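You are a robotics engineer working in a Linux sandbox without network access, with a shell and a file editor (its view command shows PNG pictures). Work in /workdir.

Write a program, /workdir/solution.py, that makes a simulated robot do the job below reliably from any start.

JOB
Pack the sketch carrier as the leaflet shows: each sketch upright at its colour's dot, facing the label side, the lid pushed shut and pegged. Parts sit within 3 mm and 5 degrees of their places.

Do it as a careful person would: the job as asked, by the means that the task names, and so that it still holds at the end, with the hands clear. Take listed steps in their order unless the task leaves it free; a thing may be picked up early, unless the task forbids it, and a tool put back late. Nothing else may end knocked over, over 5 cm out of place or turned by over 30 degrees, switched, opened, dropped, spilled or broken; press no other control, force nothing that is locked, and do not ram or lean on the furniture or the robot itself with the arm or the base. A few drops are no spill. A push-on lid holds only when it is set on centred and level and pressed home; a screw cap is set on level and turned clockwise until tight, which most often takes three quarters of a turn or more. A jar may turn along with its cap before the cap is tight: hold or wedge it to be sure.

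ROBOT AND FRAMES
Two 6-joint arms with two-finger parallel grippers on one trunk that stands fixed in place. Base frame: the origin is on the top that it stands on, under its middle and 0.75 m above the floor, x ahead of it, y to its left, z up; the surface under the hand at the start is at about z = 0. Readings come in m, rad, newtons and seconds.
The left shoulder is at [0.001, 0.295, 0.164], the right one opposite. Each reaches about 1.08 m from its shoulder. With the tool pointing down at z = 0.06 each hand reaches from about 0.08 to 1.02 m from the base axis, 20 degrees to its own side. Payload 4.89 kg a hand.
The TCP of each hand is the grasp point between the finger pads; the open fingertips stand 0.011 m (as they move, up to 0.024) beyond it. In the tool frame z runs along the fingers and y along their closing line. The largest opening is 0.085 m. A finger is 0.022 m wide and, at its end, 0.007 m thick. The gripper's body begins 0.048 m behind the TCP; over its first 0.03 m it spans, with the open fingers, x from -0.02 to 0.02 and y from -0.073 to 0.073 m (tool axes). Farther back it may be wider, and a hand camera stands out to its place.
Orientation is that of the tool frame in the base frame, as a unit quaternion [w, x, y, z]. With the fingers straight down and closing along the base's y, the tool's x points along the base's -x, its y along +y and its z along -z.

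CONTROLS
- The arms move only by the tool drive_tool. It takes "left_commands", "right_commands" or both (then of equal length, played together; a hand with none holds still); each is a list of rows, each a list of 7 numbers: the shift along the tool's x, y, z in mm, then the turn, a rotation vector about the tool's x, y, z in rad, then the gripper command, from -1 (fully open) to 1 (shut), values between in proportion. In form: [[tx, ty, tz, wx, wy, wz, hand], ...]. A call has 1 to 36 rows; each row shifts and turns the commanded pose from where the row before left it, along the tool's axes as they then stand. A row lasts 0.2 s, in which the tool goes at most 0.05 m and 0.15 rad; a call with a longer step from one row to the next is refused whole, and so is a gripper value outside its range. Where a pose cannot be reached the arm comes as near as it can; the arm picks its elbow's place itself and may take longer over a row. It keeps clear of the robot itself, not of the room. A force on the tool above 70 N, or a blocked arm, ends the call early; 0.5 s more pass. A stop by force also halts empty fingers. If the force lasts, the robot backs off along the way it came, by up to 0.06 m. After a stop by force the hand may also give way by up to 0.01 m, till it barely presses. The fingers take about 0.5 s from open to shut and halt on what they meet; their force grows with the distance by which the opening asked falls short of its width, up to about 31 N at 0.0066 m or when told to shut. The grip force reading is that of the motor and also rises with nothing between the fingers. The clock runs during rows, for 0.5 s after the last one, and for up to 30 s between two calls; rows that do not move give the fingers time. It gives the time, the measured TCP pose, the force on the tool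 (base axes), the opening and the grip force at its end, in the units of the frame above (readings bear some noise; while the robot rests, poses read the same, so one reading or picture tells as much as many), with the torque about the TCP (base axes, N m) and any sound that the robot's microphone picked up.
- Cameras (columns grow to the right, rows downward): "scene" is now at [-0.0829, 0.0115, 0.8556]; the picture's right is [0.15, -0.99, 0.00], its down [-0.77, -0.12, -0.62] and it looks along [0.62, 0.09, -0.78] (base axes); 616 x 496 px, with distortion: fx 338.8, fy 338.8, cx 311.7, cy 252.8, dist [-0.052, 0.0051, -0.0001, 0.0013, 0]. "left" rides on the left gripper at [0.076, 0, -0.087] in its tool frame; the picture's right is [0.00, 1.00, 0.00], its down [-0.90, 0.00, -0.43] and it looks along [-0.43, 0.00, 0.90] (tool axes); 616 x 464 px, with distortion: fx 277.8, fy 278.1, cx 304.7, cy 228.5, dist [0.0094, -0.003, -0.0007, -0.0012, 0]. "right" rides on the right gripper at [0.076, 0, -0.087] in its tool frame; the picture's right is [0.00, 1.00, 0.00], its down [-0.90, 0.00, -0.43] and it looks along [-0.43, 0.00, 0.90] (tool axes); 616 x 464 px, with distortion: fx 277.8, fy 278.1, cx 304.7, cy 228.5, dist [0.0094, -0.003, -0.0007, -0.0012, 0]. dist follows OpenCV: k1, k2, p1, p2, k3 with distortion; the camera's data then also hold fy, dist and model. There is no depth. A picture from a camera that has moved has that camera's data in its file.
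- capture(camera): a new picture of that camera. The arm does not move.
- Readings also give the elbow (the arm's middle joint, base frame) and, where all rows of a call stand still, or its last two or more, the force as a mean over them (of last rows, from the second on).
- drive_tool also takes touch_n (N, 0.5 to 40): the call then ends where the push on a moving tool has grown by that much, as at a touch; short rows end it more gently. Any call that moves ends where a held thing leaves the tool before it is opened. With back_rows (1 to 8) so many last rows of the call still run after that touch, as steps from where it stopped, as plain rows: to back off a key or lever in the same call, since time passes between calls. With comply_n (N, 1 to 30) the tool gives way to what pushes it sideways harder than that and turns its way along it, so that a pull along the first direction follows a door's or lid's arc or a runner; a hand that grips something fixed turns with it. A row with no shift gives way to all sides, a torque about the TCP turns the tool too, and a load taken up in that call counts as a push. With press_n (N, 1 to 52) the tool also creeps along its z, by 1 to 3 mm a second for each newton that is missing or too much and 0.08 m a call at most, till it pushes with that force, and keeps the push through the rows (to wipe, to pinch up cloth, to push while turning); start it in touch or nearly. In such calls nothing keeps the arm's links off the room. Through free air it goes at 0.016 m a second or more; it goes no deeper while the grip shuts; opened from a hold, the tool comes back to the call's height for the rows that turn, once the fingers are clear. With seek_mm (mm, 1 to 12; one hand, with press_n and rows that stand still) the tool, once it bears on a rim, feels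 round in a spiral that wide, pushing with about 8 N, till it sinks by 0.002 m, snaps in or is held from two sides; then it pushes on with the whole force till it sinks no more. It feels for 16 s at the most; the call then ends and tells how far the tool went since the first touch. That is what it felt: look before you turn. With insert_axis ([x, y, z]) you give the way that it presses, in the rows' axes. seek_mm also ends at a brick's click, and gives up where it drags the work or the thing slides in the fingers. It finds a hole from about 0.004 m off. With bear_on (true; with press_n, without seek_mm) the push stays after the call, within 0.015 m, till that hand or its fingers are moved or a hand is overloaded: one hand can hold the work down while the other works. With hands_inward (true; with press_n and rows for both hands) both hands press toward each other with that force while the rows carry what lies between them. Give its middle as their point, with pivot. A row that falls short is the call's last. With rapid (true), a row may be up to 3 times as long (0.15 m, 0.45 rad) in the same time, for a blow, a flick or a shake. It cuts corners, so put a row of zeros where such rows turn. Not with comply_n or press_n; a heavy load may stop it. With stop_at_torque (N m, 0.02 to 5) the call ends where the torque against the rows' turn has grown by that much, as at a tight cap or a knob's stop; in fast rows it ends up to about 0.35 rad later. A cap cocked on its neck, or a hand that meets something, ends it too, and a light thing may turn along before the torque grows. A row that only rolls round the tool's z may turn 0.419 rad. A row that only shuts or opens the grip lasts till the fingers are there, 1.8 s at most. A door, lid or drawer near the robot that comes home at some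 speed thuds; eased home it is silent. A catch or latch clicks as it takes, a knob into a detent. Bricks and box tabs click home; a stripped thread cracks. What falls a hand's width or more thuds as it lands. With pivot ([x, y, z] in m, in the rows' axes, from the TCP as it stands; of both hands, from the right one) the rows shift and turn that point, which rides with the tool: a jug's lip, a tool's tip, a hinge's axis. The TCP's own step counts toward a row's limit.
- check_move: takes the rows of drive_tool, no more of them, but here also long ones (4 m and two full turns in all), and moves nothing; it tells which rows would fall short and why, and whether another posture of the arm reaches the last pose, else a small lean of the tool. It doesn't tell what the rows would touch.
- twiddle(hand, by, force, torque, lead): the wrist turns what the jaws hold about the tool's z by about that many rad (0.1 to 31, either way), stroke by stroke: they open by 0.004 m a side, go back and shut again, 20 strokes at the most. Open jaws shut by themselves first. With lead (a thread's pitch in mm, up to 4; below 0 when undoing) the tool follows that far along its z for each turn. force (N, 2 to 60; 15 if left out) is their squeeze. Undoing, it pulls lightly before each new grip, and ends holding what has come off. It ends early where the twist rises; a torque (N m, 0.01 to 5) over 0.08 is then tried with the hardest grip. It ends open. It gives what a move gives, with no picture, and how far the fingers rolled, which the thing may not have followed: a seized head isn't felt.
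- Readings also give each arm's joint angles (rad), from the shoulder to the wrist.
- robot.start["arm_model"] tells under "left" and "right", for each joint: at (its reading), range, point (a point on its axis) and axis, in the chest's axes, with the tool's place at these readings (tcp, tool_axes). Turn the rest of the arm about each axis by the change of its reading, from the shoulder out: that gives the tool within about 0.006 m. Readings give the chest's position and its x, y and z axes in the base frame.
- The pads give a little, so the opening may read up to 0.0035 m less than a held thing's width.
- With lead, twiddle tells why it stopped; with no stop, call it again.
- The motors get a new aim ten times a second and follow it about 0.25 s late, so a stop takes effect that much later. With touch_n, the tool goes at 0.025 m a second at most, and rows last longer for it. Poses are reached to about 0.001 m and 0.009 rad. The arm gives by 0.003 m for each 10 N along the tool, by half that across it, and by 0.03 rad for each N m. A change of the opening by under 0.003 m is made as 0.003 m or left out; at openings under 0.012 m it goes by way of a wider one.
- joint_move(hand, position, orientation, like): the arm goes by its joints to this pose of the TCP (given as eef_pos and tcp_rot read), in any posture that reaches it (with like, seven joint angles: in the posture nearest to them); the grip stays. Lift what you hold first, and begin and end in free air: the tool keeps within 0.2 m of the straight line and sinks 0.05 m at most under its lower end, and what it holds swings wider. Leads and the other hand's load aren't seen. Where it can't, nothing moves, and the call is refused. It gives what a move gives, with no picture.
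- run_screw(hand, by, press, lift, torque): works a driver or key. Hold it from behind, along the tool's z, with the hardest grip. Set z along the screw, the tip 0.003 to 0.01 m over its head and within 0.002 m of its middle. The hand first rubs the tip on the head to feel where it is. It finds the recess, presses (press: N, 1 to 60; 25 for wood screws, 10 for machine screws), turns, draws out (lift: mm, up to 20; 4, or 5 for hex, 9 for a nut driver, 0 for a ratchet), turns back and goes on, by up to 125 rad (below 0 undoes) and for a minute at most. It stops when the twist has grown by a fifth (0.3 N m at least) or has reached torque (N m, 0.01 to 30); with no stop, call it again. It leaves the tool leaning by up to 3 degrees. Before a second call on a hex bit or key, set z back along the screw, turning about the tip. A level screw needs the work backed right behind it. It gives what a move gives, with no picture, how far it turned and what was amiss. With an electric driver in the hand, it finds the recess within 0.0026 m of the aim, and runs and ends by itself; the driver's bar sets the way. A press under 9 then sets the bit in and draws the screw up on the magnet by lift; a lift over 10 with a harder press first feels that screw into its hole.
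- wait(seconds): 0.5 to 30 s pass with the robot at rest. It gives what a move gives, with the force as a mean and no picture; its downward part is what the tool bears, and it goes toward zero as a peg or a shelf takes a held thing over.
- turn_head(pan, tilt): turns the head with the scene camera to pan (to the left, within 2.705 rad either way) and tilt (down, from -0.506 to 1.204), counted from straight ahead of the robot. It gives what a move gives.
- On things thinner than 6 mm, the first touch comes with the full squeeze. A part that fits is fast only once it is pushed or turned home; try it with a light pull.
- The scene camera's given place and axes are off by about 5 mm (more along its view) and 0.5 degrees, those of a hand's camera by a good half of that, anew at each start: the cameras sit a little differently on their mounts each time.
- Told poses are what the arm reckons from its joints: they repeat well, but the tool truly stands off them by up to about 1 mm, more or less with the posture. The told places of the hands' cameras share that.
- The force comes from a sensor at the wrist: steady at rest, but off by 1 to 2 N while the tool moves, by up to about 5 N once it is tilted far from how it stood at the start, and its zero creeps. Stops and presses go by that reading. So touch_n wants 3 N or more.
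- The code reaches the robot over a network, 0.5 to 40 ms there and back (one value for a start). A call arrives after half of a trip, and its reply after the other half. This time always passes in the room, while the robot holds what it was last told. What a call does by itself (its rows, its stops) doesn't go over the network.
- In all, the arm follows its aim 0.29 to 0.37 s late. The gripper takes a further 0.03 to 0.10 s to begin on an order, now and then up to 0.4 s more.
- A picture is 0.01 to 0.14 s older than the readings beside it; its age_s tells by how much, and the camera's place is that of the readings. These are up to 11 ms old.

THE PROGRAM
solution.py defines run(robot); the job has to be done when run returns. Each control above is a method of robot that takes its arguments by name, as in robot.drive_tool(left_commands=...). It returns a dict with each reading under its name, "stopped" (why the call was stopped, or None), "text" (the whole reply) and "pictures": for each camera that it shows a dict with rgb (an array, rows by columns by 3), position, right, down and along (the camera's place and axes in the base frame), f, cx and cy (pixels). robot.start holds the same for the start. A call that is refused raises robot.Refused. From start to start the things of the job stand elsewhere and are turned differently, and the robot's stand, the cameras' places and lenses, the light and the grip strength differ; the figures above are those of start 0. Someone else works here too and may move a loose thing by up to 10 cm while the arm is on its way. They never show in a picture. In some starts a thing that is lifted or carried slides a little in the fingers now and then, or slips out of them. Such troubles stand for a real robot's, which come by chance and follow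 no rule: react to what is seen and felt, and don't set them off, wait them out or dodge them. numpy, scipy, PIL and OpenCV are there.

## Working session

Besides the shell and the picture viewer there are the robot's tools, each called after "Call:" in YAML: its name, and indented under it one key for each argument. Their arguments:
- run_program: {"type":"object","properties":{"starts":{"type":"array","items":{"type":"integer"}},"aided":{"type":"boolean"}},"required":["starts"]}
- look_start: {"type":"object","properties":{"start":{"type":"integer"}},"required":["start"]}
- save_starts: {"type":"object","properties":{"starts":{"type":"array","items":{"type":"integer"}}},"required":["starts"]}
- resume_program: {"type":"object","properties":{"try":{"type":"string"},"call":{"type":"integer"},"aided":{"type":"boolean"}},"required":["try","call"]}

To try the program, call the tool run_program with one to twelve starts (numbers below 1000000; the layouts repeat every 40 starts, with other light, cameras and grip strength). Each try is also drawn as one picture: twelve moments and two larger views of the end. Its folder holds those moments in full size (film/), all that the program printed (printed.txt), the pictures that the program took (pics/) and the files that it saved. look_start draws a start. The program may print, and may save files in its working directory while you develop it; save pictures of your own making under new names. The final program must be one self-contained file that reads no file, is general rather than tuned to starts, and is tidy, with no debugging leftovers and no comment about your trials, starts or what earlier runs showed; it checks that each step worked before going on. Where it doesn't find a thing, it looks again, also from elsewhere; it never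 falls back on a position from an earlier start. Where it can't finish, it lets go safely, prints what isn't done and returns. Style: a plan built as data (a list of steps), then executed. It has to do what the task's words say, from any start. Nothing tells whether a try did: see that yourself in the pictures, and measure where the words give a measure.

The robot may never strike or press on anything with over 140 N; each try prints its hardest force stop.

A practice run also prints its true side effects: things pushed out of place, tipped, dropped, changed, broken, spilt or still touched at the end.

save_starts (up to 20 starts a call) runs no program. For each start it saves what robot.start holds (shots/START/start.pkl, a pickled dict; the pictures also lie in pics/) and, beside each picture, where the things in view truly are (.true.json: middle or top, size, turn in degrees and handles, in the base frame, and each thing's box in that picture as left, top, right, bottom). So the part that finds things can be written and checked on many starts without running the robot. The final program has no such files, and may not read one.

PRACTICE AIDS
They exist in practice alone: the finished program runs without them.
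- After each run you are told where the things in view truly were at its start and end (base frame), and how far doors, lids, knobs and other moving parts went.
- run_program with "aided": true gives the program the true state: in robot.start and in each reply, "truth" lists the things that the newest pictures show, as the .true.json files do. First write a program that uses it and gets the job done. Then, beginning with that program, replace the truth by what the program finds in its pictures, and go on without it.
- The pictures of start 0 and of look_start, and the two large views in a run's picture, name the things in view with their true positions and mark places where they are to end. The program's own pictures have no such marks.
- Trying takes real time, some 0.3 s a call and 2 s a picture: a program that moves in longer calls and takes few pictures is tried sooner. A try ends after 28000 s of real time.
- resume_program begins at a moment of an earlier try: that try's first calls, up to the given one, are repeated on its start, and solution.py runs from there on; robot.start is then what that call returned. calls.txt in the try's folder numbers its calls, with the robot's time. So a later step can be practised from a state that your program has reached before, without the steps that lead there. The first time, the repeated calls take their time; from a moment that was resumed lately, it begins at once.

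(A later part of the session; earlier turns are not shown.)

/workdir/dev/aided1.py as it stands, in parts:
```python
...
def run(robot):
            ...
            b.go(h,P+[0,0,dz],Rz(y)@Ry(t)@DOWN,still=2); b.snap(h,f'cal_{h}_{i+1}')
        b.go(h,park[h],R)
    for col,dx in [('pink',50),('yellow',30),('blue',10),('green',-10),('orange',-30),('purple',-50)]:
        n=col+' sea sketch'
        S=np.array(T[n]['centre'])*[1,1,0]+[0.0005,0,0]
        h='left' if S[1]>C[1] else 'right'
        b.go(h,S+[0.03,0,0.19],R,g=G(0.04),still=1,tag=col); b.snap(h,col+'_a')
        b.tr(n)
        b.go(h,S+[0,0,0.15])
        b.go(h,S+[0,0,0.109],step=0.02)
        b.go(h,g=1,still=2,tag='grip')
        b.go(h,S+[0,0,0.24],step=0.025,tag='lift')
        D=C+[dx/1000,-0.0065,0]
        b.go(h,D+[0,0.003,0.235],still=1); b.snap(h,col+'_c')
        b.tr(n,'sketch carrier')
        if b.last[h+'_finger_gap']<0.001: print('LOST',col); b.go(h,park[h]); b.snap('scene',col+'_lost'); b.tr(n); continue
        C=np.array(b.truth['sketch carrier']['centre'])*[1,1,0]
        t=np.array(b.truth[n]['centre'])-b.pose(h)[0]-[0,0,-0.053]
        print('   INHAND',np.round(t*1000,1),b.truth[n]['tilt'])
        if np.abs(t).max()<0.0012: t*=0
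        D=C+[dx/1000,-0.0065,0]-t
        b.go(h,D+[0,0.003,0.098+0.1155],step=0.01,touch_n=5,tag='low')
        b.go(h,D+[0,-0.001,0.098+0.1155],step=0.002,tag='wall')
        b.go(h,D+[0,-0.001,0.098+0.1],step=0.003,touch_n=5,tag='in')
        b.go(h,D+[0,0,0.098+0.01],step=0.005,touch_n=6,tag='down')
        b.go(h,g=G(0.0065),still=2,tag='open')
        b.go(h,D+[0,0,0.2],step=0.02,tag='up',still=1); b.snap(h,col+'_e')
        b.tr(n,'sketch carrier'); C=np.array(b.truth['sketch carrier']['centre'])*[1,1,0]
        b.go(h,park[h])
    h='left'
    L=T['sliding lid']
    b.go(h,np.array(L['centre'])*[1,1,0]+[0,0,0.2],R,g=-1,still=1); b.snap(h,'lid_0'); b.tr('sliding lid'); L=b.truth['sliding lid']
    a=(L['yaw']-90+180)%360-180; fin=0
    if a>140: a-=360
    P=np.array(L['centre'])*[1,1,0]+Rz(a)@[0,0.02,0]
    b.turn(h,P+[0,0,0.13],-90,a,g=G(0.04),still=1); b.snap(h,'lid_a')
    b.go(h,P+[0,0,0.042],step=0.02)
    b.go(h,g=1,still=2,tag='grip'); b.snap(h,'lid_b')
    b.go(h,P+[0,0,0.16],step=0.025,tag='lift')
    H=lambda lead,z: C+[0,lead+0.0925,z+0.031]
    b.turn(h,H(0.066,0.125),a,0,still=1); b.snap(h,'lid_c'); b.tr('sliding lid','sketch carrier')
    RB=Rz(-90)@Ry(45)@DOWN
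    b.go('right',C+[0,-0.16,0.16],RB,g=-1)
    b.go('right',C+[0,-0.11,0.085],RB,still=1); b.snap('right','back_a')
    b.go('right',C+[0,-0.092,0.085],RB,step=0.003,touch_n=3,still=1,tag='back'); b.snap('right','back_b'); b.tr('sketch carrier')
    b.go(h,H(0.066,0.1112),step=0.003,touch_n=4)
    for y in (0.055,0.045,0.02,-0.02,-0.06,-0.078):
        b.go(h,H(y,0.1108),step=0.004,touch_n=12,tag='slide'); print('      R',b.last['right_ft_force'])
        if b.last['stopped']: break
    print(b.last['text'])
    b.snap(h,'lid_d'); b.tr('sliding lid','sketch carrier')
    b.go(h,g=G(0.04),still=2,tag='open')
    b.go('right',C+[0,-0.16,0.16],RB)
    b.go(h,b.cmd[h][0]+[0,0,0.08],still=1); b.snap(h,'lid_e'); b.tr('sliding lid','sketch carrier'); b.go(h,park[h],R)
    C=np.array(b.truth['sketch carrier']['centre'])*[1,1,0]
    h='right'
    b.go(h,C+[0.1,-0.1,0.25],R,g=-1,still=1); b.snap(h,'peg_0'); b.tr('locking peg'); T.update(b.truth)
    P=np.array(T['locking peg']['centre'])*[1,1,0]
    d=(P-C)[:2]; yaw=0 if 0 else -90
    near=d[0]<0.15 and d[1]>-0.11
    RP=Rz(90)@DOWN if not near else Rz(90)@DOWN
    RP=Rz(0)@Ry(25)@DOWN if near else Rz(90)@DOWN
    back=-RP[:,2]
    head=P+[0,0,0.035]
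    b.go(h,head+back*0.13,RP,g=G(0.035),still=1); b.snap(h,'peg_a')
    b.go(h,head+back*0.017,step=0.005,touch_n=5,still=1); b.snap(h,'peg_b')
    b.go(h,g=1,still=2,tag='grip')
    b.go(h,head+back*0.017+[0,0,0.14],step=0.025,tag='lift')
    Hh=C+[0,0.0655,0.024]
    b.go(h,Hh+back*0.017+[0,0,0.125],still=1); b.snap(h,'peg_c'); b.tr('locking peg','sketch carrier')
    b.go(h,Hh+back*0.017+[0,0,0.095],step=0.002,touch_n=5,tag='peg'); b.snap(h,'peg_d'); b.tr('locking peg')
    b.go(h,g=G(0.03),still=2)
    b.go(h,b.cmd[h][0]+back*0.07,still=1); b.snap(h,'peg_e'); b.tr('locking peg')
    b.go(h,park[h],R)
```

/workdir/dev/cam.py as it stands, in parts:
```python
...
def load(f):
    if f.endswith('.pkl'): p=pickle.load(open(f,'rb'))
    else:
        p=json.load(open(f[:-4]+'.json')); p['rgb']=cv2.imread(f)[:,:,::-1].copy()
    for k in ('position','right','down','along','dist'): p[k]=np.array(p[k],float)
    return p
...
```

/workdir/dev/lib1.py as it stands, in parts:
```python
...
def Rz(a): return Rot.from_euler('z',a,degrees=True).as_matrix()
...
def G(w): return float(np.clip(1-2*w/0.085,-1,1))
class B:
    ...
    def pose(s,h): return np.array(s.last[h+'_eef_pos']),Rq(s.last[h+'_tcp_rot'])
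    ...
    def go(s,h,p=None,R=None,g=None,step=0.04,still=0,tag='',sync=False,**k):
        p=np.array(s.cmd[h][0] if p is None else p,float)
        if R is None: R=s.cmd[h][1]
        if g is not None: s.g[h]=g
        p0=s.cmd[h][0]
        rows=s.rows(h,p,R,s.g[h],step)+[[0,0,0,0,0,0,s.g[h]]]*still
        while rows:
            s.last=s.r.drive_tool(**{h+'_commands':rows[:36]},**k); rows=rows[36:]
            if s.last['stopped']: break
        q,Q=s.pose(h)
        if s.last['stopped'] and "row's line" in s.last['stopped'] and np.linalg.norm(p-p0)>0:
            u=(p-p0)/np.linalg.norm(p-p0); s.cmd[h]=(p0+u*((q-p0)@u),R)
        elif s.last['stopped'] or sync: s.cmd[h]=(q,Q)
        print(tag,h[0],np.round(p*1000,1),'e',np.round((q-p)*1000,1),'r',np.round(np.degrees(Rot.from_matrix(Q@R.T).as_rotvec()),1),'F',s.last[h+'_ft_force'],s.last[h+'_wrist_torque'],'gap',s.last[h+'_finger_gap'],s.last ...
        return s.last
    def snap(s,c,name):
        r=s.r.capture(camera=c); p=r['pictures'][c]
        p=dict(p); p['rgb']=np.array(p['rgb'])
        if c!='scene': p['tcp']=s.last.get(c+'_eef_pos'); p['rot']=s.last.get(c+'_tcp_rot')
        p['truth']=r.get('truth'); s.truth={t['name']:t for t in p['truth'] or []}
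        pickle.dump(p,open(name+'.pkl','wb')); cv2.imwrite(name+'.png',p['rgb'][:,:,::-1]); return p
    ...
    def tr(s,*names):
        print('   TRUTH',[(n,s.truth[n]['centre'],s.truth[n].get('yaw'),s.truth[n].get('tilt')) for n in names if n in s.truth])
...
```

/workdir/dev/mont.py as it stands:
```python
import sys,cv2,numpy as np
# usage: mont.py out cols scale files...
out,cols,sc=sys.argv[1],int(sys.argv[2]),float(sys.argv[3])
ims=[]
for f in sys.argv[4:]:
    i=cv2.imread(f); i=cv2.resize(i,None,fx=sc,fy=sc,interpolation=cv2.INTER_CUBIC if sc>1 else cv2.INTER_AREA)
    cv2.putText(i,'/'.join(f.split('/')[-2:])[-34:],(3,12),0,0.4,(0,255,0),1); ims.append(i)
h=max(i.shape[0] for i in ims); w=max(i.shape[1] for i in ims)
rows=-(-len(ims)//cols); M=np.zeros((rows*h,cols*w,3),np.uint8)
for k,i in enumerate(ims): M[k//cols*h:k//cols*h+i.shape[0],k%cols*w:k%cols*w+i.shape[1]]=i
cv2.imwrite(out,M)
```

Call:
run_program:
  starts: [0]
  aided: true

```text
start 0: the program ran to its end; ended at 273 s after 174 calls; force stops 0; side effects: none; picture: runs/008_start0/film.png
truly, at the start (base frame, m): pink sea sketch middle [0.561, -0.22, 0.056], turned 90.0 degrees; yellow sea sketch middle [0.451, 0.355, 0.056], turned 90.0 degrees; blue sea sketch middle [0.451, -0.22, 0.056], turned 90.0 degrees; green sea sketch middle [0.561, 0.355, 0.056], turned 90.0 degrees; orange sea sketch middle [0.671, -0.22, 0.056], turned 90.0 degrees; purple sea sketch middle [0.671, 0.355, 0.056], turned 90.0 degrees; sliding lid middle [0.638, 0.186, 0.023], turned 90.0 degrees; locking peg middle [0.62, -0.08, 0.027], turned 16.0 degrees; sketch carrier middle [0.515, 0.006, 0.065], turned 90.0 degrees; sketch carrier work board middle [0.55, 0.05, 0.015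], turned 90.0 degrees; sketch carrier leaflet middle [0.232, -0.02, 0.133], turned 101.0 degrees
truly, at the end (base frame, m): pink sea sketch middle [0.564, 0.005, 0.062], turned 93.0 degrees; yellow sea sketch middle [0.544, 0.005, 0.062], turned 93.0 degrees; blue sea sketch middle [0.524, 0.003, 0.062], turned 93.0 degrees; green sea sketch middle [0.505, 0.002, 0.062], turned 93.0 degrees; orange sea sketch middle [0.484, 0.001, 0.062], turned 93.0 degrees; purple sea sketch middle [0.464, 0.001, 0.062], turned 93.0 degrees; sliding lid middle [0.514, 0.012, 0.122], turned 93.0 degrees; locking peg middle [0.626, 0.126, 0.019], turned 19.0 degrees; sketch carrier middle [0.514, 0.008, 0.065], turned 93.0 degrees
 1.0, 0.0], [0.0001, 0.0, 1.0]]
head pan, tilt: [0.148, 0.895]
stopped in row 5 (left hand): the force on the tool changed by as much as was asked; the commanded pose now lies on the row's line, as far along as the tool got
   TRUTH [('sliding lid', [0.523, 0.009, 0.122], 90.0, 0), ('sketch carrier', [0.523, 0.005, 0.065], 90.0, 0)]
open l [523.   27.6 141.8] e [-0.9  0.  -0.9] r [0.  0.  0.1] F [0.6, 0.6, 1.1] [-0.07, 0.09, 0.0] gap 0.0403 0.0  t 241.0 
 r [ 523. -154.  160.] e [-0.3  1.2  0.9] r [-0.1  0.  -0.1] F [-1.7, 1.2, -0.6] [-0.12, -0.16, -0.11] gap 0.0853 0.1  t 242.3 
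 l [523.   27.6 221.8] e [-0.8  0.8  0. ] r [0.  0.  0.1] F [0.3, 0.8, -0.3] [-0.11, 0.06, -0.02] gap 0.0403 0.0  t 243.8 
   TRUTH [('sliding lid', [0.523, 0.009, 0.122], 90.0, 0), ('sketch carrier', [0.523, 0.006, 0.065], 90.0, 0)]
 l [515. 426. 300.] e [-1.7  0.1 -1.7] r [-0.1 -0.2  0.2] F [0.3, 0.0, 0.5] [0.02, 0.03, 0.01] gap 0.0403 0.1  t 247.3 
 r [623. -94. 250.] e [-0.2  2.5  0.6] r [-0.2 -0.1  0.2] F [-0.8, 0.2, -0.6] [-0.01, -0.12, -0.01] gap 0.0853 0.0  t 249.6 
   TRUTH [('locking peg', [0.62, -0.08, 0.027], 16.0, 0)]
 r [674.9 -80.  152.8] e [-0.2  0.9  0.1] r [-0.2 -0.  -0.1] F [0.1, 0.6, 0.7] [-0.08, -0.08, 0.09] gap 0.0356 0.0  t 253.2 
 r [627.2 -80.   50.4] e [0.2 0.3 0.1] r [-0.3  0.1 -0.2] F [-0.2, 1.1, 0.0] [-0.14, -0.05, 0.11] gap 0.0356 0.0  t 258.8 
grip r [627.2 -80.   50.4] e [0.2 0.3 0.2] r [-0.3  0.1 -0.2] F [-0.2, 0.9, 0.6] [-0.1, -0.08, 0.08] gap 0.0161 30.3  t 260.5 
lift r [627.2 -80.  190.4] e [-0.2  1.1  0.9] r [-0.3  0.1 -0.2] F [-0.1, 1.0, -0.8] [-0.14, -0.01, 0.07] gap 0.0161 31.3  t 262.4 
 r [530.2  71.5 164.4] e [-0.3  1.2  0.1] r [-0.3  0.1 -0.2] F [0.2, 0.7, -0.1] [-0.09, -0.03, 0.08] gap 0.0161 30.9  t 264.4 
   TRUTH [('locking peg', [0.523, 0.073, 0.14], 16.0, 1), ('sketch carrier', [0.514, 0.008, 0.065], 93.0, 0)]
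peg r [530.2  71.5 134.4] e [-0.2  1.7 19.4] r [-0.3  0.1 -0.2] F [-0.1, 1.1, 1.2] [-0.16, -0.02, 0.11] gap 0.0161 30.7 stopped in row 9 (right hand): TOUCH t 266.7 
   TRUTH [('locking peg', [0.523, 0.073, 0.13], 16.0, 1)]
 r [530.2  71.5 153.8] e [-0.2  1.7  0. ] r [-0.3  0.1 -0.2] F [-0.1, 1.2, 0.5] [-0.15, -0.06, 0.11] gap 0.0296 0.0  t 268.3 
 r [559.8  71.5 217.2] e [-0.2  1.3 -0.2] r [-0.3 -0.  -0.2] F [-0.9, 0.5, 0.1] [-0.08, -0.16, 0.06] gap 0.0296 0.1  t 269.6 {'heard': 'thud'}
   TRUTH []
 r [ 515. -354.  300.] e [-0.4  2.4  1.6] r [-0.2 -0.  -0.2] F [-0.1, 0.3, -1.1] [-0.04, 0.01, -0.02] gap 0.0296 0.0  t 272.9
```

```bash
cd /workdir; grep -E "^(   TRUTH|   INHAND|open|down|slide|back|      R|LOST)" runs/008_start0/printed.txt | cut -c1-170 | head -70;  python3 dev/mont.py dev/m.png 3 1 runs/008_start0/{over,cal_left_1,back_b,lid_d,lid_e,peg_0,peg_a,peg_b,peg_c}.png
```

```text
   TRUTH [('pink sea sketch', [0.561, -0.22, 0.056], 90.0, 2)]
   TRUTH [('pink sea sketch', [0.565, 0.003, 0.182], 90.0, 0), ('sketch carrier', [0.515, 0.006, 0.065], 90.0, 0)]
   INHAND [-0.2  0.5  0.4] 0
down r [565.   -0.5 108. ] e [0.4 1.1 5.8] r [ 0.  -0.2 -0.1] F [0.7, 0.0, 0.3] [0.03, 0.08, 0.02] gap 0.0029 25.7 stopped in row 19 (right hand): TOUCH t 66.2 
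open r [565.   -0.6 113.8] e [0.5 1.1 0. ] r [-0.1 -0.1 -0.1] F [1.1, 0.2, 0.9] [-0.04, 0.03, 0.03] gap 0.006 0.8  t 68.1 
   TRUTH [('pink sea sketch', [0.567, 0.0, 0.062], 90.0, 0), ('sketch carrier', [0.517, 0.006, 0.065], 90.0, 0)]
   TRUTH [('yellow sea sketch', [0.451, 0.355, 0.056], 90.0, 2)]
   TRUTH [('yellow sea sketch', [0.545, 0.003, 0.182], 90.0, 0), ('sketch carrier', [0.517, 0.006, 0.065], 90.0, 0)]
   INHAND [-0.7  0.5 -0.8] 0
down l [547.   -0.5 108. ] e [-0.2  0.8  7.2] r [-0.1 -0.1  0.2] F [0.7, -0.7, 1.6] [-0.01, 0.02, 0.01] gap 0.0029 25.5 stopped in row 19 (left hand): TOUCH t 92.8 
open l [547.   -0.6 115.2] e [-0.2  1.  -0.2] r [-0.2 -0.  -0. ] F [0.7, 0.6, 1.5] [-0.08, 0.03, 0.0] gap 0.0057 0.2  t 94.8 
   TRUTH [('yellow sea sketch', [0.548, 0.001, 0.062], 90.0, 0), ('sketch carrier', [0.518, 0.006, 0.065], 90.0, 0)]
   TRUTH [('blue sea sketch', [0.451, -0.22, 0.056], 90.0, 2)]
   TRUTH [('blue sea sketch', [0.529, 0.002, 0.181], 90.0, 0), ('sketch carrier', [0.518, 0.006, 0.065], 90.0, 0)]
   INHAND [-0.1 -1.4  0.4] 0
down r [528.1   0.9 107.6] e [1.5 1.2 6.2] r [-0.1 -0.1 -0. ] F [-1.2, 0.8, 0.0] [-0.14, -0.03, 0.06] gap 0.0029 25.7 stopped in row 19 (right hand): TOUCH t 119.0 
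open r [528.1   0.8 113.8] e [1.6 1.3 0.1] r [-0.1 -0.1 -0. ] F [1.1, 0.7, -0.6] [-0.13, 0.01, 0.01] gap 0.006 0.2  t 121.1 
   TRUTH [('blue sea sketch', [0.532, 0.0, 0.062], 91.0, 0), ('sketch carrier', [0.521, 0.006, 0.065], 91.0, 0)]
   TRUTH [('green sea sketch', [0.561, 0.355, 0.056], 90.0, 2)]
   TRUTH [('green sea sketch', [0.51, 0.002, 0.182], 90.0, 0), ('sketch carrier', [0.521, 0.006, 0.065], 91.0, 0)]
   INHAND [ 0.  -0.6  0.5] 0
down l [511.   -0.5 108. ] e [-0.3  0.7  6.4] r [-0.1  0.1  0.2] F [1.0, 0.5, 2.1] [-0.09, 0.04, 0.05] gap 0.0029 26.1 stopped in row 19 (left hand): TOUCH t 145.5 
open l [511.   -0.6 114.4] e [-0.4  0.8 -0.2] r [-0.1  0.1  0.2] F [1.7, 0.8, 1.3] [-0.09, 0.1, 0.01] gap 0.0057 0.9  t 147.5 
   TRUTH [('green sea sketch', [0.512, -0.001, 0.062], 91.0, 0), ('sketch carrier', [0.522, 0.005, 0.065], 91.0, 0)]
   TRUTH [('orange sea sketch', [0.671, -0.22, 0.056], 90.0, 2)]
   TRUTH [('orange sea sketch', [0.492, 0.002, 0.181], 90.0, 0), ('sketch carrier', [0.522, 0.005, 0.065], 91.0, 0)]
   INHAND [-0.4 -1.  -1.1] 0
down r [492.   -1.5 108. ] e [0.3 1.8 7.1] r [ 0.  -0.2  0.2] F [-0.1, 0.6, 0.6] [-0.07, -0.02, 0.07] gap 0.0029 25.3 stopped in row 19 (right hand): TOUCH t 172.7 
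open r [492.   -1.6 115.1] e [0.3 1.8 0. ] r [ 0.  -0.2  0.2] F [0.4, 0.7, -0.3] [-0.09, 0.07, 0.01] gap 0.0073 0.1  t 174.0 
   TRUTH [('orange sea sketch', [0.494, -0.001, 0.062], 91.0, 0), ('sketch carrier', [0.524, 0.005, 0.065], 91.0, 0)]
   TRUTH [('purple sea sketch', [0.671, 0.355, 0.056], 90.0, 2)]
   TRUTH [('purple sea sketch', [0.473, 0.002, 0.181], 90.0, 0), ('sketch carrier', [0.524, 0.005, 0.065], 91.0, 0)]
   INHAND [ 0.  -1.3 -0.7] 0
down l [474.   -0.2 108.7] e [-0.3  1.8  6.1] r [-0.1  0.1  0.2] F [-0.2, 0.6, 1.0] [-0.11, 0.0, 0.01] gap 0.0029 25.5 stopped in row 19 (left hand): TOUCH t 199.6 
open l [474.   -0.3 114.8] e [-0.6  1.8  0.1] r [-0.1 -0.1  0.2] F [0.6, -0.2, 0.6] [0.04, 0.09, -0.01] gap 0.0073 0.0  t 201.6 
   TRUTH [('purple sea sketch', [0.473, 0.001, 0.062], 90.0, 0), ('sketch carrier', [0.523, 0.006, 0.065], 90.0, 0)]
   TRUTH [('sliding lid', [0.638, 0.186, 0.023], 90.0, 0)]
   TRUTH [('sliding lid', [0.523, 0.147, 0.137], 90.0, 0), ('sketch carrier', [0.523, 0.006, 0.065], 90.0, 0)]
back r [523. -86.  85.] e [-0.7  2.7  0.6] r [-0.2  0.   0.1] F [-2.4, -1.6, -0.2] [-0.11, -0.19, -0.06] gap 0.0853 0.0  t 225.4 
   TRUTH [('sketch carrier', [0.523, 0.008, 0.065], 90.0, 0)]
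slide l [523.  153.5 141.8] e [-1.1  2.  -1. ] r [-0.1  0.  -0.1] F [0.2, 0.6, -1.1] [-0.05, 0.04, 0.0] gap 0.0179 30.6  t 228.5 
      R [-2.6, -1.4, -0.5]
slide l [523.  143.5 141.8] e [-0.9  2.5 -0.8] r [-0.1  0.  -0.1] F [0.4, 1.4, -0.8] [-0.19, 0.07, -0.02] gap 0.0179 31.0  t 229.8 
      R [-2.4, -1.2, -0.1]
slide l [523.  118.5 141.8] e [-0.5  1.8 -1.4] r [-0.1  0.  -0.1] F [0.5, 0.6, -0.9] [-0.07, 0.08, -0.01] gap 0.0179 30.5  t 231.9 
      R [-2.5, -0.9, -0.3]
slide l [523.   78.5 141.8] e [-0.8  2.3 -1. ] r [ 0.   0.  -0.1] F [0.3, 2.1, -2.7] [-0.23, 0.08, -0.01] gap 0.0179 30.6  t 234.8 
      R [-1.5, 0.2, -0.2]
slide l [523.   38.5 141.8] e [-0.7  2.2 -1.3] r [-0.2  0.  -0.1] F [0.4, 0.6, -1.2] [-0.05, 0.12, -0.01] gap 0.0179 30.9  t 237.5 
      R [-1.3, -0.9, -0.4]
slide l [523.   20.5 141.8] e [-1.   7.1 -1.2] r [0.  0.  0.1] F [0.1, 1.7, -1.5] [-0.07, 0.18, 0.04] gap 0.0179 31.0 stopped in row 5 (left hand): TOUCH t 239.4 
      R [-1.8, -1.7, -0.3]
   TRUTH [('sliding lid', [0.523, 0.009, 0.122], 90.0, 0), ('sketch carrier', [0.523, 0.005, 0.065], 90.0, 0)]
open l [523.   27.6 141.8] e [-0.9  0.  -0.9] r [0.  0.  0.1] F [0.6, 0.6, 1.1] [-0.07, 0.09, 0.0] gap 0.0403 0.0  t 241.0 
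   TRUTH [('sliding lid', [0.523, 0.009, 0.122], 90.0, 0), ('sketch carrier', [0.523, 0.006, 0.065], 90.0, 0)]
   TRUTH [('locking peg', [0.62, -0.08, 0.027], 16.0, 0)]
   TRUTH [('locking peg', [0.523, 0.073, 0.14], 16.0, 1), ('sketch carrier', [0.514, 0.008, 0.065], 93.0, 0)]
   TRUTH [('locking peg', [0.523, 0.073, 0.13], 16.0, 1)]
   TRUTH []
```

View /workdir/dev/m.png

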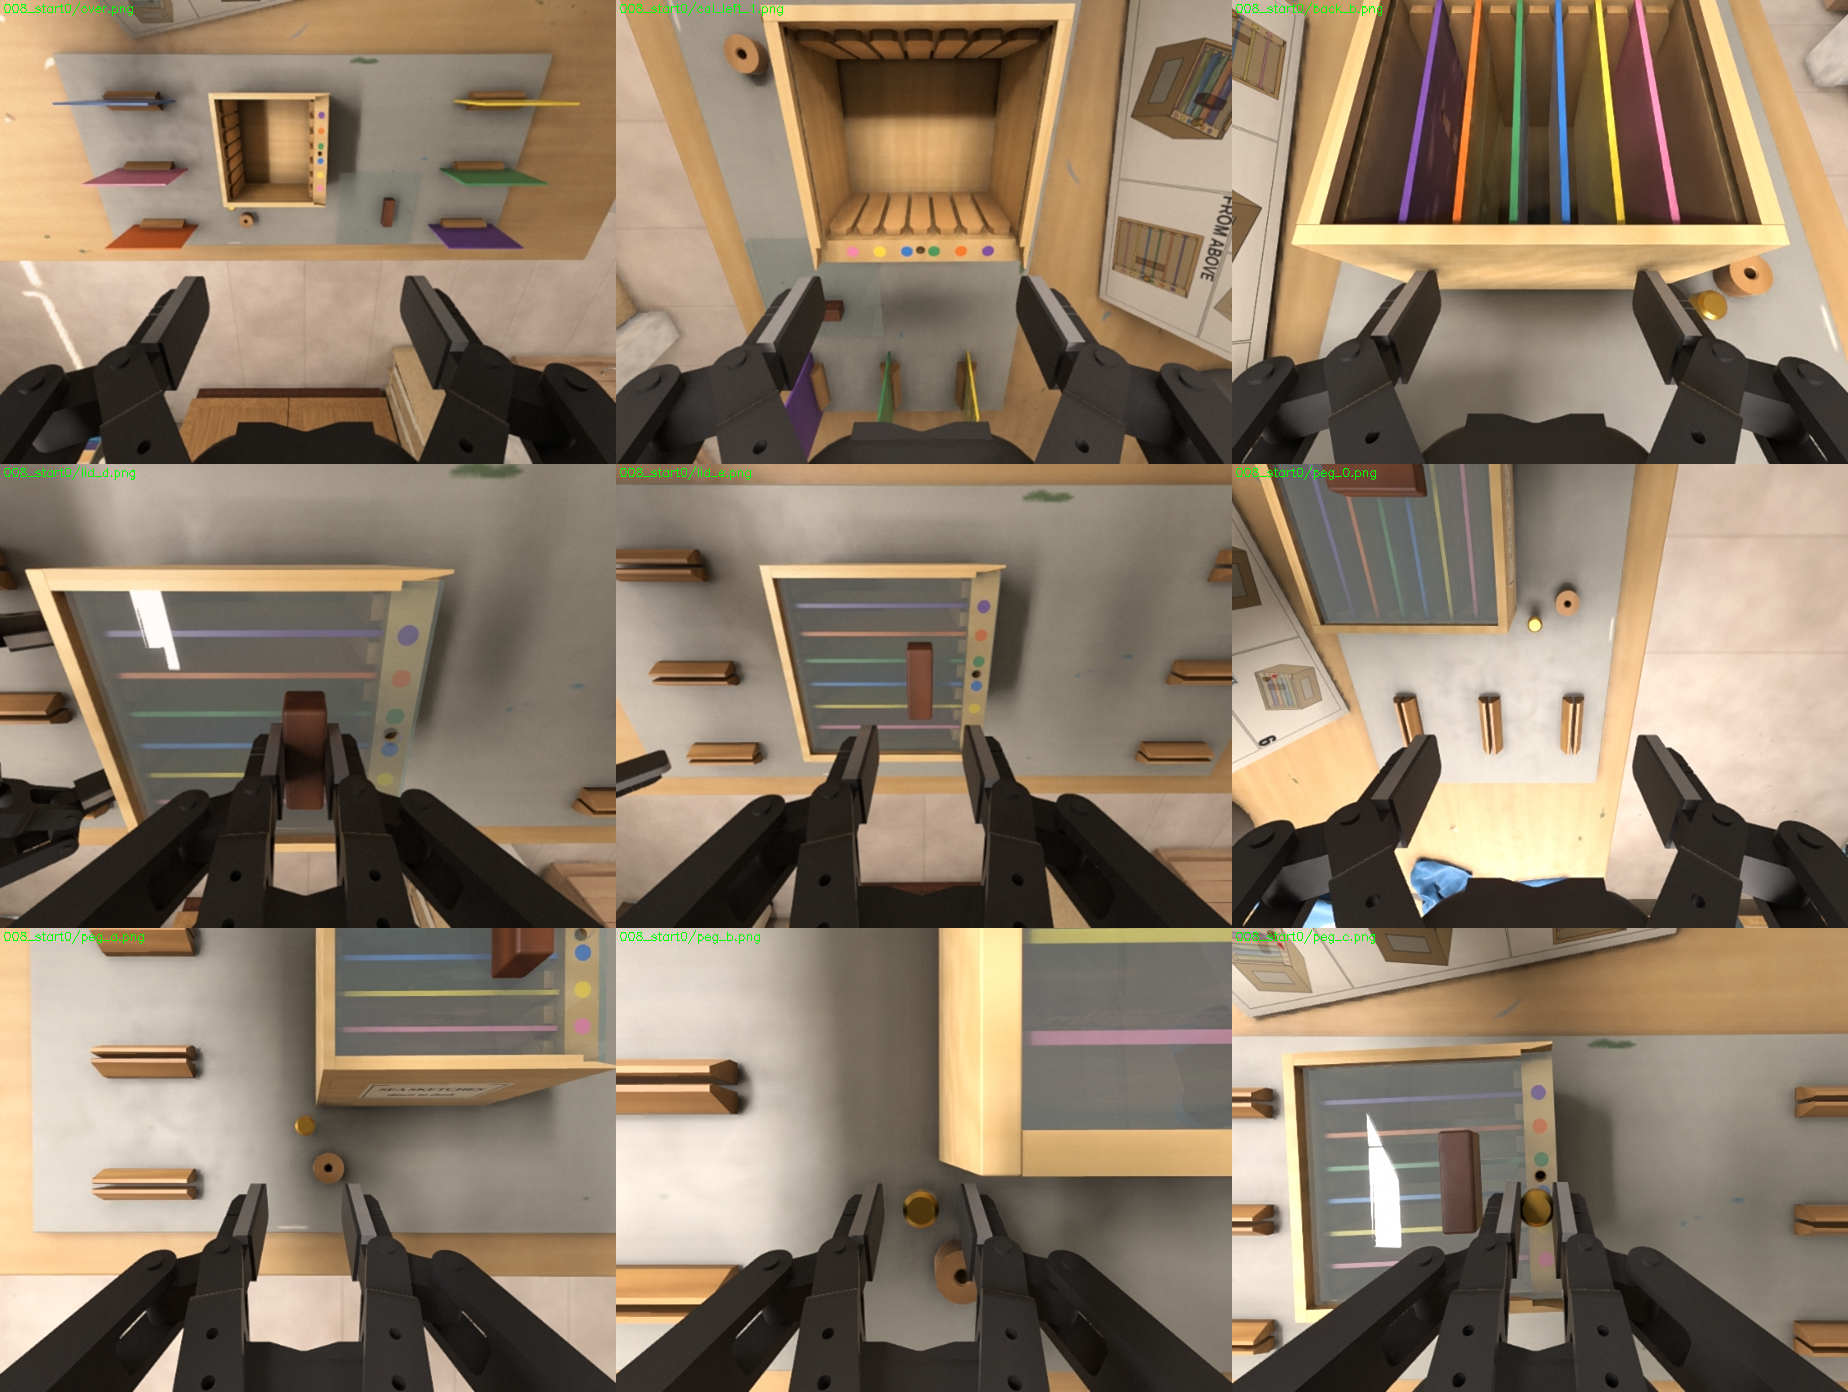

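```bash
cd /workdir; python3 - <<'E'
import pickle
for n in 'lid_e peg_0 peg_a peg_b peg_c'.split():
    p=pickle.load(open(f'runs/008_start0/{n}.pkl','rb')); print(n,[(t['centre'],t['yaw']) for t in p['truth'] if t['name'] in('sketch carrier','sliding lid')])
E
grep -n -E " 6[0-9]\.[0-9] s" runs/008_start0/calls.txt
cat dev/lib1.py > solution.py; cat >> solution.py <<'E'
def run(robot):
    b=B(robot); h='right'; b.g[h]=1
    def see(n): b.snap(h,n); b.tr('pink sea sketch','sketch carrier')
    see('a')
    for w in (0.005,0.008,0.011,0.014):
        b.go(h,g=G(w),still=2,tag='open'); see('b%d'%(w*1000))
    b.go(h,b.cmd[h][0]+[0,0,0.05],step=0.01); see('c')
E
```

```text
lid_e [([0.523, 0.009, 0.122], 90.0), ([0.523, 0.006, 0.065], 90.0)]
peg_0 [([0.523, 0.009, 0.122], 90.0), ([0.523, 0.006, 0.065], 90.0)]
peg_a [([0.523, 0.009, 0.122], 90.0), ([0.523, 0.006, 0.065], 90.0)]
peg_b [([0.523, 0.009, 0.122], 90.0), ([0.523, 0.006, 0.065], 90.0)]
peg_c [([0.514, 0.012, 0.122], 93.0), ([0.514, 0.008, 0.065], 93.0)]
45:45 61.6 s drive_tool
46:46 66.2 s drive_tool
47:47 68.1 s drive_tool
```

Call:
resume_program:
  try: "runs/008_start0"
  call: 46
  aided: true

```text
start 0: the program ran to its end; ended at 73 s after 11 calls; force stops 0; side effects: none; picture: runs/009_start0/film.png
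truly, at the start (base frame, m): pink sea sketch middle [0.561, -0.22, 0.056], turned 90.0 degrees; yellow sea sketch middle [0.451, 0.355, 0.056], turned 90.0 degrees; blue sea sketch middle [0.451, -0.22, 0.056], turned 90.0 degrees; green sea sketch middle [0.561, 0.355, 0.056], turned 90.0 degrees; orange sea sketch middle [0.671, -0.22, 0.056], turned 90.0 degrees; purple sea sketch middle [0.671, 0.355, 0.056], turned 90.0 degrees; sliding lid middle [0.638, 0.186, 0.023], turned 90.0 degrees; locking peg middle [0.62, -0.08, 0.027], turned 16.0 degrees; sketch carrier middle [0.515, 0.006, 0.065], turned 90.0 degrees; sketch carrier work board middle [0.55, 0.05, 0.015], turned 90.0 degrees; sketch carrier leaflet middle [0.232, -0.02, 0.133], turned 101.0 degrees
truly, at the end (base frame, m): pink sea sketch middle [0.567, 0.001, 0.062], turned 90.0 degrees; yellow sea sketch middle [0.451, 0.355, 0.056], turned 90.0 degrees; blue sea sketch middle [0.451, -0.22, 0.056], turned 90.0 degrees; green sea sketch middle [0.561, 0.355, 0.056], turned 90.0 degrees; orange sea sketch middle [0.671, -0.22, 0.056], turned 90.0 degrees; purple sea sketch middle [0.671, 0.355, 0.056], turned 90.0 degrees; sliding lid middle [0.638, 0.186, 0.023], turned 90.0 degrees; locking peg middle [0.62, -0.08, 0.027], turned 16.0 degrees; sketch carrier middle [0.516, 0.006, 0.065], turned 90.0 degrees; sketch carrier work board middle [0.55, 0.05, 0.015], turned 90.0 degrees; sketch carrier leaflet middle [0.232, -0.02, 0.133], turned 101.0 degrees
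   TRUTH [('pink sea sketch', [0.565, 0.001, 0.062], 90.0, 0), ('sketch carrier', [0.515, 0.006, 0.065], 90.0, 0)]
open r [565.5   0.5 113.8] e [0. 0. 0.] r [0. 0. 0.] F [0.6, 0.6, -0.4] [-0.05, 0.1, 0.01] gap 0.0047 0.1  t 67.5 
   TRUTH [('pink sea sketch', [0.565, 0.001, 0.062], 90.0, 0), ('sketch carrier', [0.515, 0.006, 0.065], 90.0, 0)]
open r [565.5   0.5 113.8] e [0. 0. 0.] r [0. 0. 0.] F [0.6, 0.1, -0.3] [0.02, 0.11, 0.01] gap 0.0081 0.0  t 68.9 
   TRUTH [('pink sea sketch', [0.565, 0.001, 0.062], 90.0, 0), ('sketch carrier', [0.515, 0.006, 0.065], 90.0, 0)]
open r [565.5   0.5 113.8] e [-0.2  0.   0. ] r [0. 0. 0.] F [-0.3, 0.9, -0.8] [-0.1, 0.09, 0.03] gap 0.0109 0.0  t 70.3 
   TRUTH [('pink sea sketch', [0.565, 0.001, 0.062], 90.0, 0), ('sketch carrier', [0.515, 0.006, 0.065], 90.0, 0)]
open r [565.5   0.5 113.8] e [-0.3  0.   0. ] r [0. 0. 0.] F [-0.4, 1.4, -0.4] [-0.16, 0.08, 0.02] gap 0.0135 0.1  t 71.7 
   TRUTH [('pink sea sketch', [0.567, 0.001, 0.062], 90.0, 0), ('sketch carrier', [0.516, 0.006, 0.065], 90.0, 0)]
 r [565.5   0.5 163.8] e [-0.5 -0.1 -0.1] r [0. 0. 0.] F [0.1, 0.1, -1.0] [0.02, 0.02, -0.02] gap 0.014 0.2  t 73.4 
   TRUTH [('pink sea sketch', [0.567, 0.001, 0.062], 90.0, 0), ('sketch carrier', [0.516, 0.006, 0.065], 90.0, 0)]
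```

```bash
cd /workdir; cat dev/lib1.py > solution.py; cat >> solution.py <<'E'
def run(robot):
    b=B(robot); h='right'; b.g[h]=1
    def see(n): b.snap(h,n); b.tr('pink sea sketch','sketch carrier')
    for w in (0.005,0.0055,0.005,0.006,0.0045,0.007,0.0065,0.009,0.008,0.005):
        t=b.last['clock']
        b.go(h,g=G(w),still=2,tag='open %.1f'%(w*1000)); print('   took',round(b.last['clock']-t,1)); see('b')
        b.go(h,g=1,still=2,tag='shut')
E
```

```text
(no output)
```

Call:
resume_program:
  try: "runs/008_start0"
  call: 46
  aided: true

```text
start 0: the program ran to its end; ended at 98 s after 30 calls; force stops 0; side effects: carrier dawn is still touched; picture: runs/010_start0/film.png
truly, at the start (base frame, m): pink sea sketch middle [0.561, -0.22, 0.056], turned 90.0 degrees; yellow sea sketch middle [0.451, 0.355, 0.056], turned 90.0 degrees; blue sea sketch middle [0.451, -0.22, 0.056], turned 90.0 degrees; green sea sketch middle [0.561, 0.355, 0.056], turned 90.0 degrees; orange sea sketch middle [0.671, -0.22, 0.056], turned 90.0 degrees; purple sea sketch middle [0.671, 0.355, 0.056], turned 90.0 degrees; sliding lid middle [0.638, 0.186, 0.023], turned 90.0 degrees; locking peg middle [0.62, -0.08, 0.027], turned 16.0 degrees; sketch carrier middle [0.515, 0.006, 0.065], turned 90.0 degrees; sketch carrier work board middle [0.55, 0.05, 0.015], turned 90.0 degrees; sketch carrier leaflet middle [0.232, -0.02, 0.133], turned 101.0 degrees
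truly, at the end (base frame, m): pink sea sketch middle [0.565, 0.0, 0.062], turned 90.0 degrees; yellow sea sketch middle [0.451, 0.355, 0.056], turned 90.0 degrees; blue sea sketch middle [0.451, -0.22, 0.056], turned 90.0 degrees; green sea sketch middle [0.561, 0.355, 0.056], turned 90.0 degrees; orange sea sketch middle [0.671, -0.22, 0.056], turned 90.0 degrees; purple sea sketch middle [0.671, 0.355, 0.056], turned 90.0 degrees; sliding lid middle [0.638, 0.186, 0.023], turned 90.0 degrees; locking peg middle [0.62, -0.08, 0.027], turned 16.0 degrees; sketch carrier middle [0.515, 0.005, 0.065], turned 90.0 degrees; sketch carrier work board middle [0.55, 0.05, 0.015], turned 90.0 degrees; sketch carrier leaflet middle [0.232, -0.02, 0.133], turned 101.0 degrees
er', [0.517, 0.006, 0.065], 90.0, 0)]
shut r [565.5   0.5 113.8] e [-0.3 -0.2  0.2] r [-0.2  0.  -0. ] F [-0.6, 0.3, 0.0] [-0.03, -0.05, 0.01] gap 0.0029 25.7  t 79.1 
open 4.5 r [565.5   0.5 113.8] e [-0.3 -0.2  0.2] r [-0.2  0.  -0. ] F [-0.5, 0.5, 0.1] [-0.06, -0.04, 0.01] gap 0.0029 14.0  t 80.5 
   took 1.4
   TRUTH [('pink sea sketch', [0.565, 0.001, 0.062], 90.0, 0), ('sketch carrier', [0.515, 0.006, 0.065], 90.0, 0)]
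shut r [565.5   0.5 113.8] e [-0.3 -0.2  0.2] r [-0.2  0.  -0. ] F [-0.4, 0.4, -0.4] [-0.04, -0.03, 0.0] gap 0.0029 25.9  t 82.0 
open 7.0 r [565.5   0.5 113.8] e [-0.4 -0.2  0.1] r [-0.2  0.   0.2] F [-0.6, 0.5, 0.0] [-0.04, -0.09, 0.01] gap 0.0081 0.0  t 84.0 
   took 2.0
   TRUTH [('pink sea sketch', [0.567, 0.001, 0.062], 90.0, 0), ('sketch carrier', [0.517, 0.005, 0.065], 90.0, 0)]
shut r [565.5   0.5 113.8] e [-0.4 -0.2  0.2] r [-0.2  0.   0.2] F [0.2, 0.3, 0.1] [-0.04, 0.09, 0.0] gap 0.0029 25.2  t 85.6 
open 6.5 r [565.5   0.5 113.8] e [-0.2 -0.2  0.3] r [-0.2  0.   0.2] F [0.9, 0.2, -0.6] [-0.04, 0.04, 0.01] gap 0.006 0.1  t 87.6 
   took 2.0
   TRUTH [('pink sea sketch', [0.567, 0.0, 0.062], 90.0, 0), ('sketch carrier', [0.517, 0.005, 0.065], 90.0, 0)]
shut r [565.5   0.5 113.8] e [-0.3 -0.2  0.3] r [-0.2  0.   0.2] F [-0.5, 0.5, -0.4] [-0.05, -0.02, 0.0] gap 0.0029 25.6  t 89.2 
open 9.0 r [565.5   0.5 113.8] e [-0.2 -0.2  0.3] r [-0.2  0.   0.2] F [-1.0, 0.7, -1.3] [-0.06, -0.13, 0.0] gap 0.0099 0.0  t 90.5 
   took 1.3
   TRUTH [('pink sea sketch', [0.567, 0.0, 0.062], 90.0, 0), ('sketch carrier', [0.518, 0.005, 0.065], 90.0, 0)]
shut r [565.5   0.5 113.8] e [-0.3 -0.2  0.4] r [-0.2  0.2  0.2] F [-1.1, 0.8, -1.1] [-0.1, -0.09, -0.02] gap 0.0029 25.8  t 92.1 
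open 8.0 r [565.5   0.5 113.8] e [-0.3 -0.2  0.3] r [-0.2  0.2  0.2] F [0.0, 0.7, -1.3] [-0.09, -0.01, -0.01] gap 0.0081 0.1  t 93.4 
   took 1.3
   TRUTH [('pink sea sketch', [0.568, 0.0, 0.062], 90.0, 0), ('sketch carrier', [0.518, 0.005, 0.065], 90.0, 0)]
shut r [565.5   0.5 113.8] e [-0.3 -0.2  0.5] r [-0.2  0.2  0.2] F [-0.1, 0.6, 0.2] [-0.09, 0.01, -0.02] gap 0.0029 25.6  t 95.0 
open 5.0 r [565.5   0.5 113.8] e [-0.3 -0.2 -0.1] r [-0.2  0.2  0.2] F [0.1, 0.7, -0.7] [-0.09, 0.01, -0.02] gap 0.0047 0.2  t 96.3 
   took 1.3
   TRUTH [('pink sea sketch', [0.565, 0.0, 0.062], 90.0, 0), ('sketch carrier', [0.515, 0.005, 0.065], 90.0, 0)]
shut r [565.5   0.5 113.8] e [-0.3 -0.2 -0.2] r [-0.2  0.2  0.2] F [-0.2, 0.7, -0.5] [-0.09, -0.03, -0.01] gap 0.0029 25.6  t 97.8
```

```bash
cd /workdir; cat runs/010_start0/printed.txt | cut -c1-140
```

```text
open 5.0 r [565.5   0.5 113.8] e [0. 0. 0.] r [0. 0. 0.] F [0.5, 0.3, -0.4] [-0.02, 0.08, 0.01] gap 0.0047 0.0  t 67.5 
   took 1.3
   TRUTH [('pink sea sketch', [0.565, 0.001, 0.062], 90.0, 0), ('sketch carrier', [0.515, 0.006, 0.065], 90.0, 0)]
shut r [565.5   0.5 113.8] e [0. 0. 0.] r [0. 0. 0.] F [0.7, 0.5, -0.4] [-0.04, 0.12, 0.02] gap 0.0029 25.9  t 69.1 
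open 5.5 r [565.5   0.5 113.8] e [0.1 0.  0.1] r [-0.2 -0.2 -0. ] F [0.6, 0.1, 0.1] [-0.01, -0.01, 0.03] gap 0.006 0.3  t 71.1 
   took 2.0
   TRUTH [('pink sea sketch', [0.567, 0.001, 0.062], 90.0, 0), ('sketch carrier', [0.517, 0.006, 0.065], 90.0, 0)]
shut r [565.5   0.5 113.8] e [-0.4 -0.2  0.1] r [-0.2  0.  -0. ] F [-0.2, 0.7, -0.4] [-0.09, 0.03, 0.0] gap 0.0029 25.3  t 72.7 
open 5.0 r [565.5   0.5 113.8] e [-0.3 -0.2  0.1] r [-0.2  0.  -0. ] F [-0.2, 0.5, -0.4] [-0.04, -0.02, 0.0] gap 0.0047 0.2  t 74.0 
   took 1.3
   TRUTH [('pink sea sketch', [0.565, 0.001, 0.062], 90.0, 0), ('sketch carrier', [0.515, 0.006, 0.065], 90.0, 0)]
shut r [565.5   0.5 113.8] e [-0.4 -0.2  0.1] r [-0.2  0.  -0. ] F [0.0, 0.8, -0.5] [-0.09, 0.01, 0.0] gap 0.0029 26.1  t 75.5 
open 6.0 r [565.5   0.5 113.8] e [-0.3 -0.2  0.1] r [-0.2 -0.2  0.2] F [0.4, -0.2, -0.2] [0.0, -0.08, 0.01] gap 0.006 0.6  t 77.6 
   took 2.1
   TRUTH [('pink sea sketch', [0.567, 0.001, 0.062], 90.0, 0), ('sketch carrier', [0.517, 0.006, 0.065], 90.0, 0)]
shut r [565.5   0.5 113.8] e [-0.3 -0.2  0.2] r [-0.2  0.  -0. ] F [-0.6, 0.3, 0.0] [-0.03, -0.05, 0.01] gap 0.0029 25.7  t 79.1 
open 4.5 r [565.5   0.5 113.8] e [-0.3 -0.2  0.2] r [-0.2  0.  -0. ] F [-0.5, 0.5, 0.1] [-0.06, -0.04, 0.01] gap 0.0029 14.0  t 80.5 
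   took 1.4
   TRUTH [('pink sea sketch', [0.565, 0.001, 0.062], 90.0, 0), ('sketch carrier', [0.515, 0.006, 0.065], 90.0, 0)]
shut r [565.5   0.5 113.8] e [-0.3 -0.2  0.2] r [-0.2  0.  -0. ] F [-0.4, 0.4, -0.4] [-0.04, -0.03, 0.0] gap 0.0029 25.9  t 82.0 
open 7.0 r [565.5   0.5 113.8] e [-0.4 -0.2  0.1] r [-0.2  0.   0.2] F [-0.6, 0.5, 0.0] [-0.04, -0.09, 0.01] gap 0.0081 0.0  t 84.0 
   took 2.0
   TRUTH [('pink sea sketch', [0.567, 0.001, 0.062], 90.0, 0), ('sketch carrier', [0.517, 0.005, 0.065], 90.0, 0)]
shut r [565.5   0.5 113.8] e [-0.4 -0.2  0.2] r [-0.2  0.   0.2] F [0.2, 0.3, 0.1] [-0.04, 0.09, 0.0] gap 0.0029 25.2  t 85.6 
open 6.5 r [565.5   0.5 113.8] e [-0.2 -0.2  0.3] r [-0.2  0.   0.2] F [0.9, 0.2, -0.6] [-0.04, 0.04, 0.01] gap 0.006 0.1  t 87.6 
   took 2.0
   TRUTH [('pink sea sketch', [0.567, 0.0, 0.062], 90.0, 0), ('sketch carrier', [0.517, 0.005, 0.065], 90.0, 0)]
shut r [565.5   0.5 113.8] e [-0.3 -0.2  0.3] r [-0.2  0.   0.2] F [-0.5, 0.5, -0.4] [-0.05, -0.02, 0.0] gap 0.0029 25.6  t 89.2 
open 9.0 r [565.5   0.5 113.8] e [-0.2 -0.2  0.3] r [-0.2  0.   0.2] F [-1.0, 0.7, -1.3] [-0.06, -0.13, 0.0] gap 0.0099 0.0  t 90.5 
   took 1.3
   TRUTH [('pink sea sketch', [0.567, 0.0, 0.062], 90.0, 0), ('sketch carrier', [0.518, 0.005, 0.065], 90.0, 0)]
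shut r [565.5   0.5 113.8] e [-0.3 -0.2  0.4] r [-0.2  0.2  0.2] F [-1.1, 0.8, -1.1] [-0.1, -0.09, -0.02] gap 0.0029 25.8  t 92.1 
open 8.0 r [565.5   0.5 113.8] e [-0.3 -0.2  0.3] r [-0.2  0.2  0.2] F [0.0, 0.7, -1.3] [-0.09, -0.01, -0.01] gap 0.0081 0.1  t 93.4 
   took 1.3
   TRUTH [('pink sea sketch', [0.568, 0.0, 0.062], 90.0, 0), ('sketch carrier', [0.518, 0.005, 0.065], 90.0, 0)]
shut r [565.5   0.5 113.8] e [-0.3 -0.2  0.5] r [-0.2  0.2  0.2] F [-0.1, 0.6, 0.2] [-0.09, 0.01, -0.02] gap 0.0029 25.6  t 95.0 
open 5.0 r [565.5   0.5 113.8] e [-0.3 -0.2 -0.1] r [-0.2  0.2  0.2] F [0.1, 0.7, -0.7] [-0.09, 0.01, -0.02] gap 0.0047 0.2  t 96.3 
   took 1.3
   TRUTH [('pink sea sketch', [0.565, 0.0, 0.062], 90.0, 0), ('sketch carrier', [0.515, 0.005, 0.065], 90.0, 0)]
shut r [565.5   0.5 113.8] e [-0.3 -0.2 -0.2] r [-0.2  0.2  0.2] F [-0.2, 0.7, -0.5] [-0.09, -0.03, -0.01] gap 0.0029 25.6  t 97.8 
```

```bash
cd /workdir; python3 - <<'E'
s=open('dev/lib1.py').read()
a=s.index("        if s.last['stopped'] and \"row's line\""); b=s.index("        print(tag,h[0]")
s=s[:a]+"""        if s.last['stopped'] or sync: s.cmd[h]=(q,Q)
        elif np.linalg.norm(p-p0)>0.015 and not k: s.cmd[h]=(p+0.5*(q-p),Rot.from_rotvec(0.3*Rot.from_matrix(Q@R.T).as_rotvec()).as_matrix()@R)
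"""+s[b:]
s=s.replace("if R is None: R=s.cmd[h][1]","if R is None: R=s.aim.get(h,s.cmd[h][1]) if np.linalg.norm(p-s.cmd[h][0])>0 else s.cmd[h][1]\n        else: s.aim[h]=R").replace("s.n=0","s.aim={}")
open('dev/lib1.py','w').write(s)
t=open('dev/aided1.py').read(); t=t[t.index('def run('):]
t=t.replace("b.go(h,g=G(0.0065),still=2,tag='open')","b.go(h,g=G(0.005),still=1,tag='open'); b.go(h,g=G(0.0082),tag='open')")
t=t.replace("b.go(h,head+back*0.017+[0,0,0.14],step=0.025,tag='lift')","b.go(h,head+back*0.017+[0,0,0.15],step=0.025,tag='lift')")
t=t.replace("b.go(h,Hh+back*0.017+[0,0,0.125],still=1)","b.go(h,Hh+back*0.017+[0,0,0.16]); b.go(h,Hh+back*0.017+[0,0,0.125],still=1)")
t=t.replace("b.go('right',C+[0,-0.092,0.085]","b.go('right',C+[0,-0.0945,0.085]")
t=t.replace("    RB=Rz(-90)","    print('   LIDINHAND',np.round((np.array(b.truth['sliding lid']['centre'])-b.pose(h)[0]-[0,-0.02,-0.019])*1000,1),b.truth['sliding lid']['yaw'],b.truth['sliding lid']['tilt'],b.last[h+'_finger_gap']) if 'sliding lid' in b.truth else 0\n    RB=Rz(-90)")
t=t.replace("    b.go(h,Hh+back*0.017+[0,0,0.095]","    print('   PEGINHAND',np.round((np.array(b.truth['locking peg']['centre'])-b.pose(h)[0]+back*0.017+[0,0,0.008])*1000,1),b.truth['locking peg']['tilt'],b.last[h+'_finger_gap']) if 'locking peg' in b.truth else 0\n    b.go(h,Hh+back*0.017+[0,0,0.095]")
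t=t.replace("    print(b.last['text'])\n","")
t=t.replace("b.tr(n)\n        b.go(h,S+[0,0,0.15])","b.tr(n)\n        b.go(h,S+[0,0,0.15])")
open('dev/aided1_run.py','w').write(t)
open('solution.py','w').write(s+t+"    print('.'*1500)\n")
E
```

```text
(no output)
```

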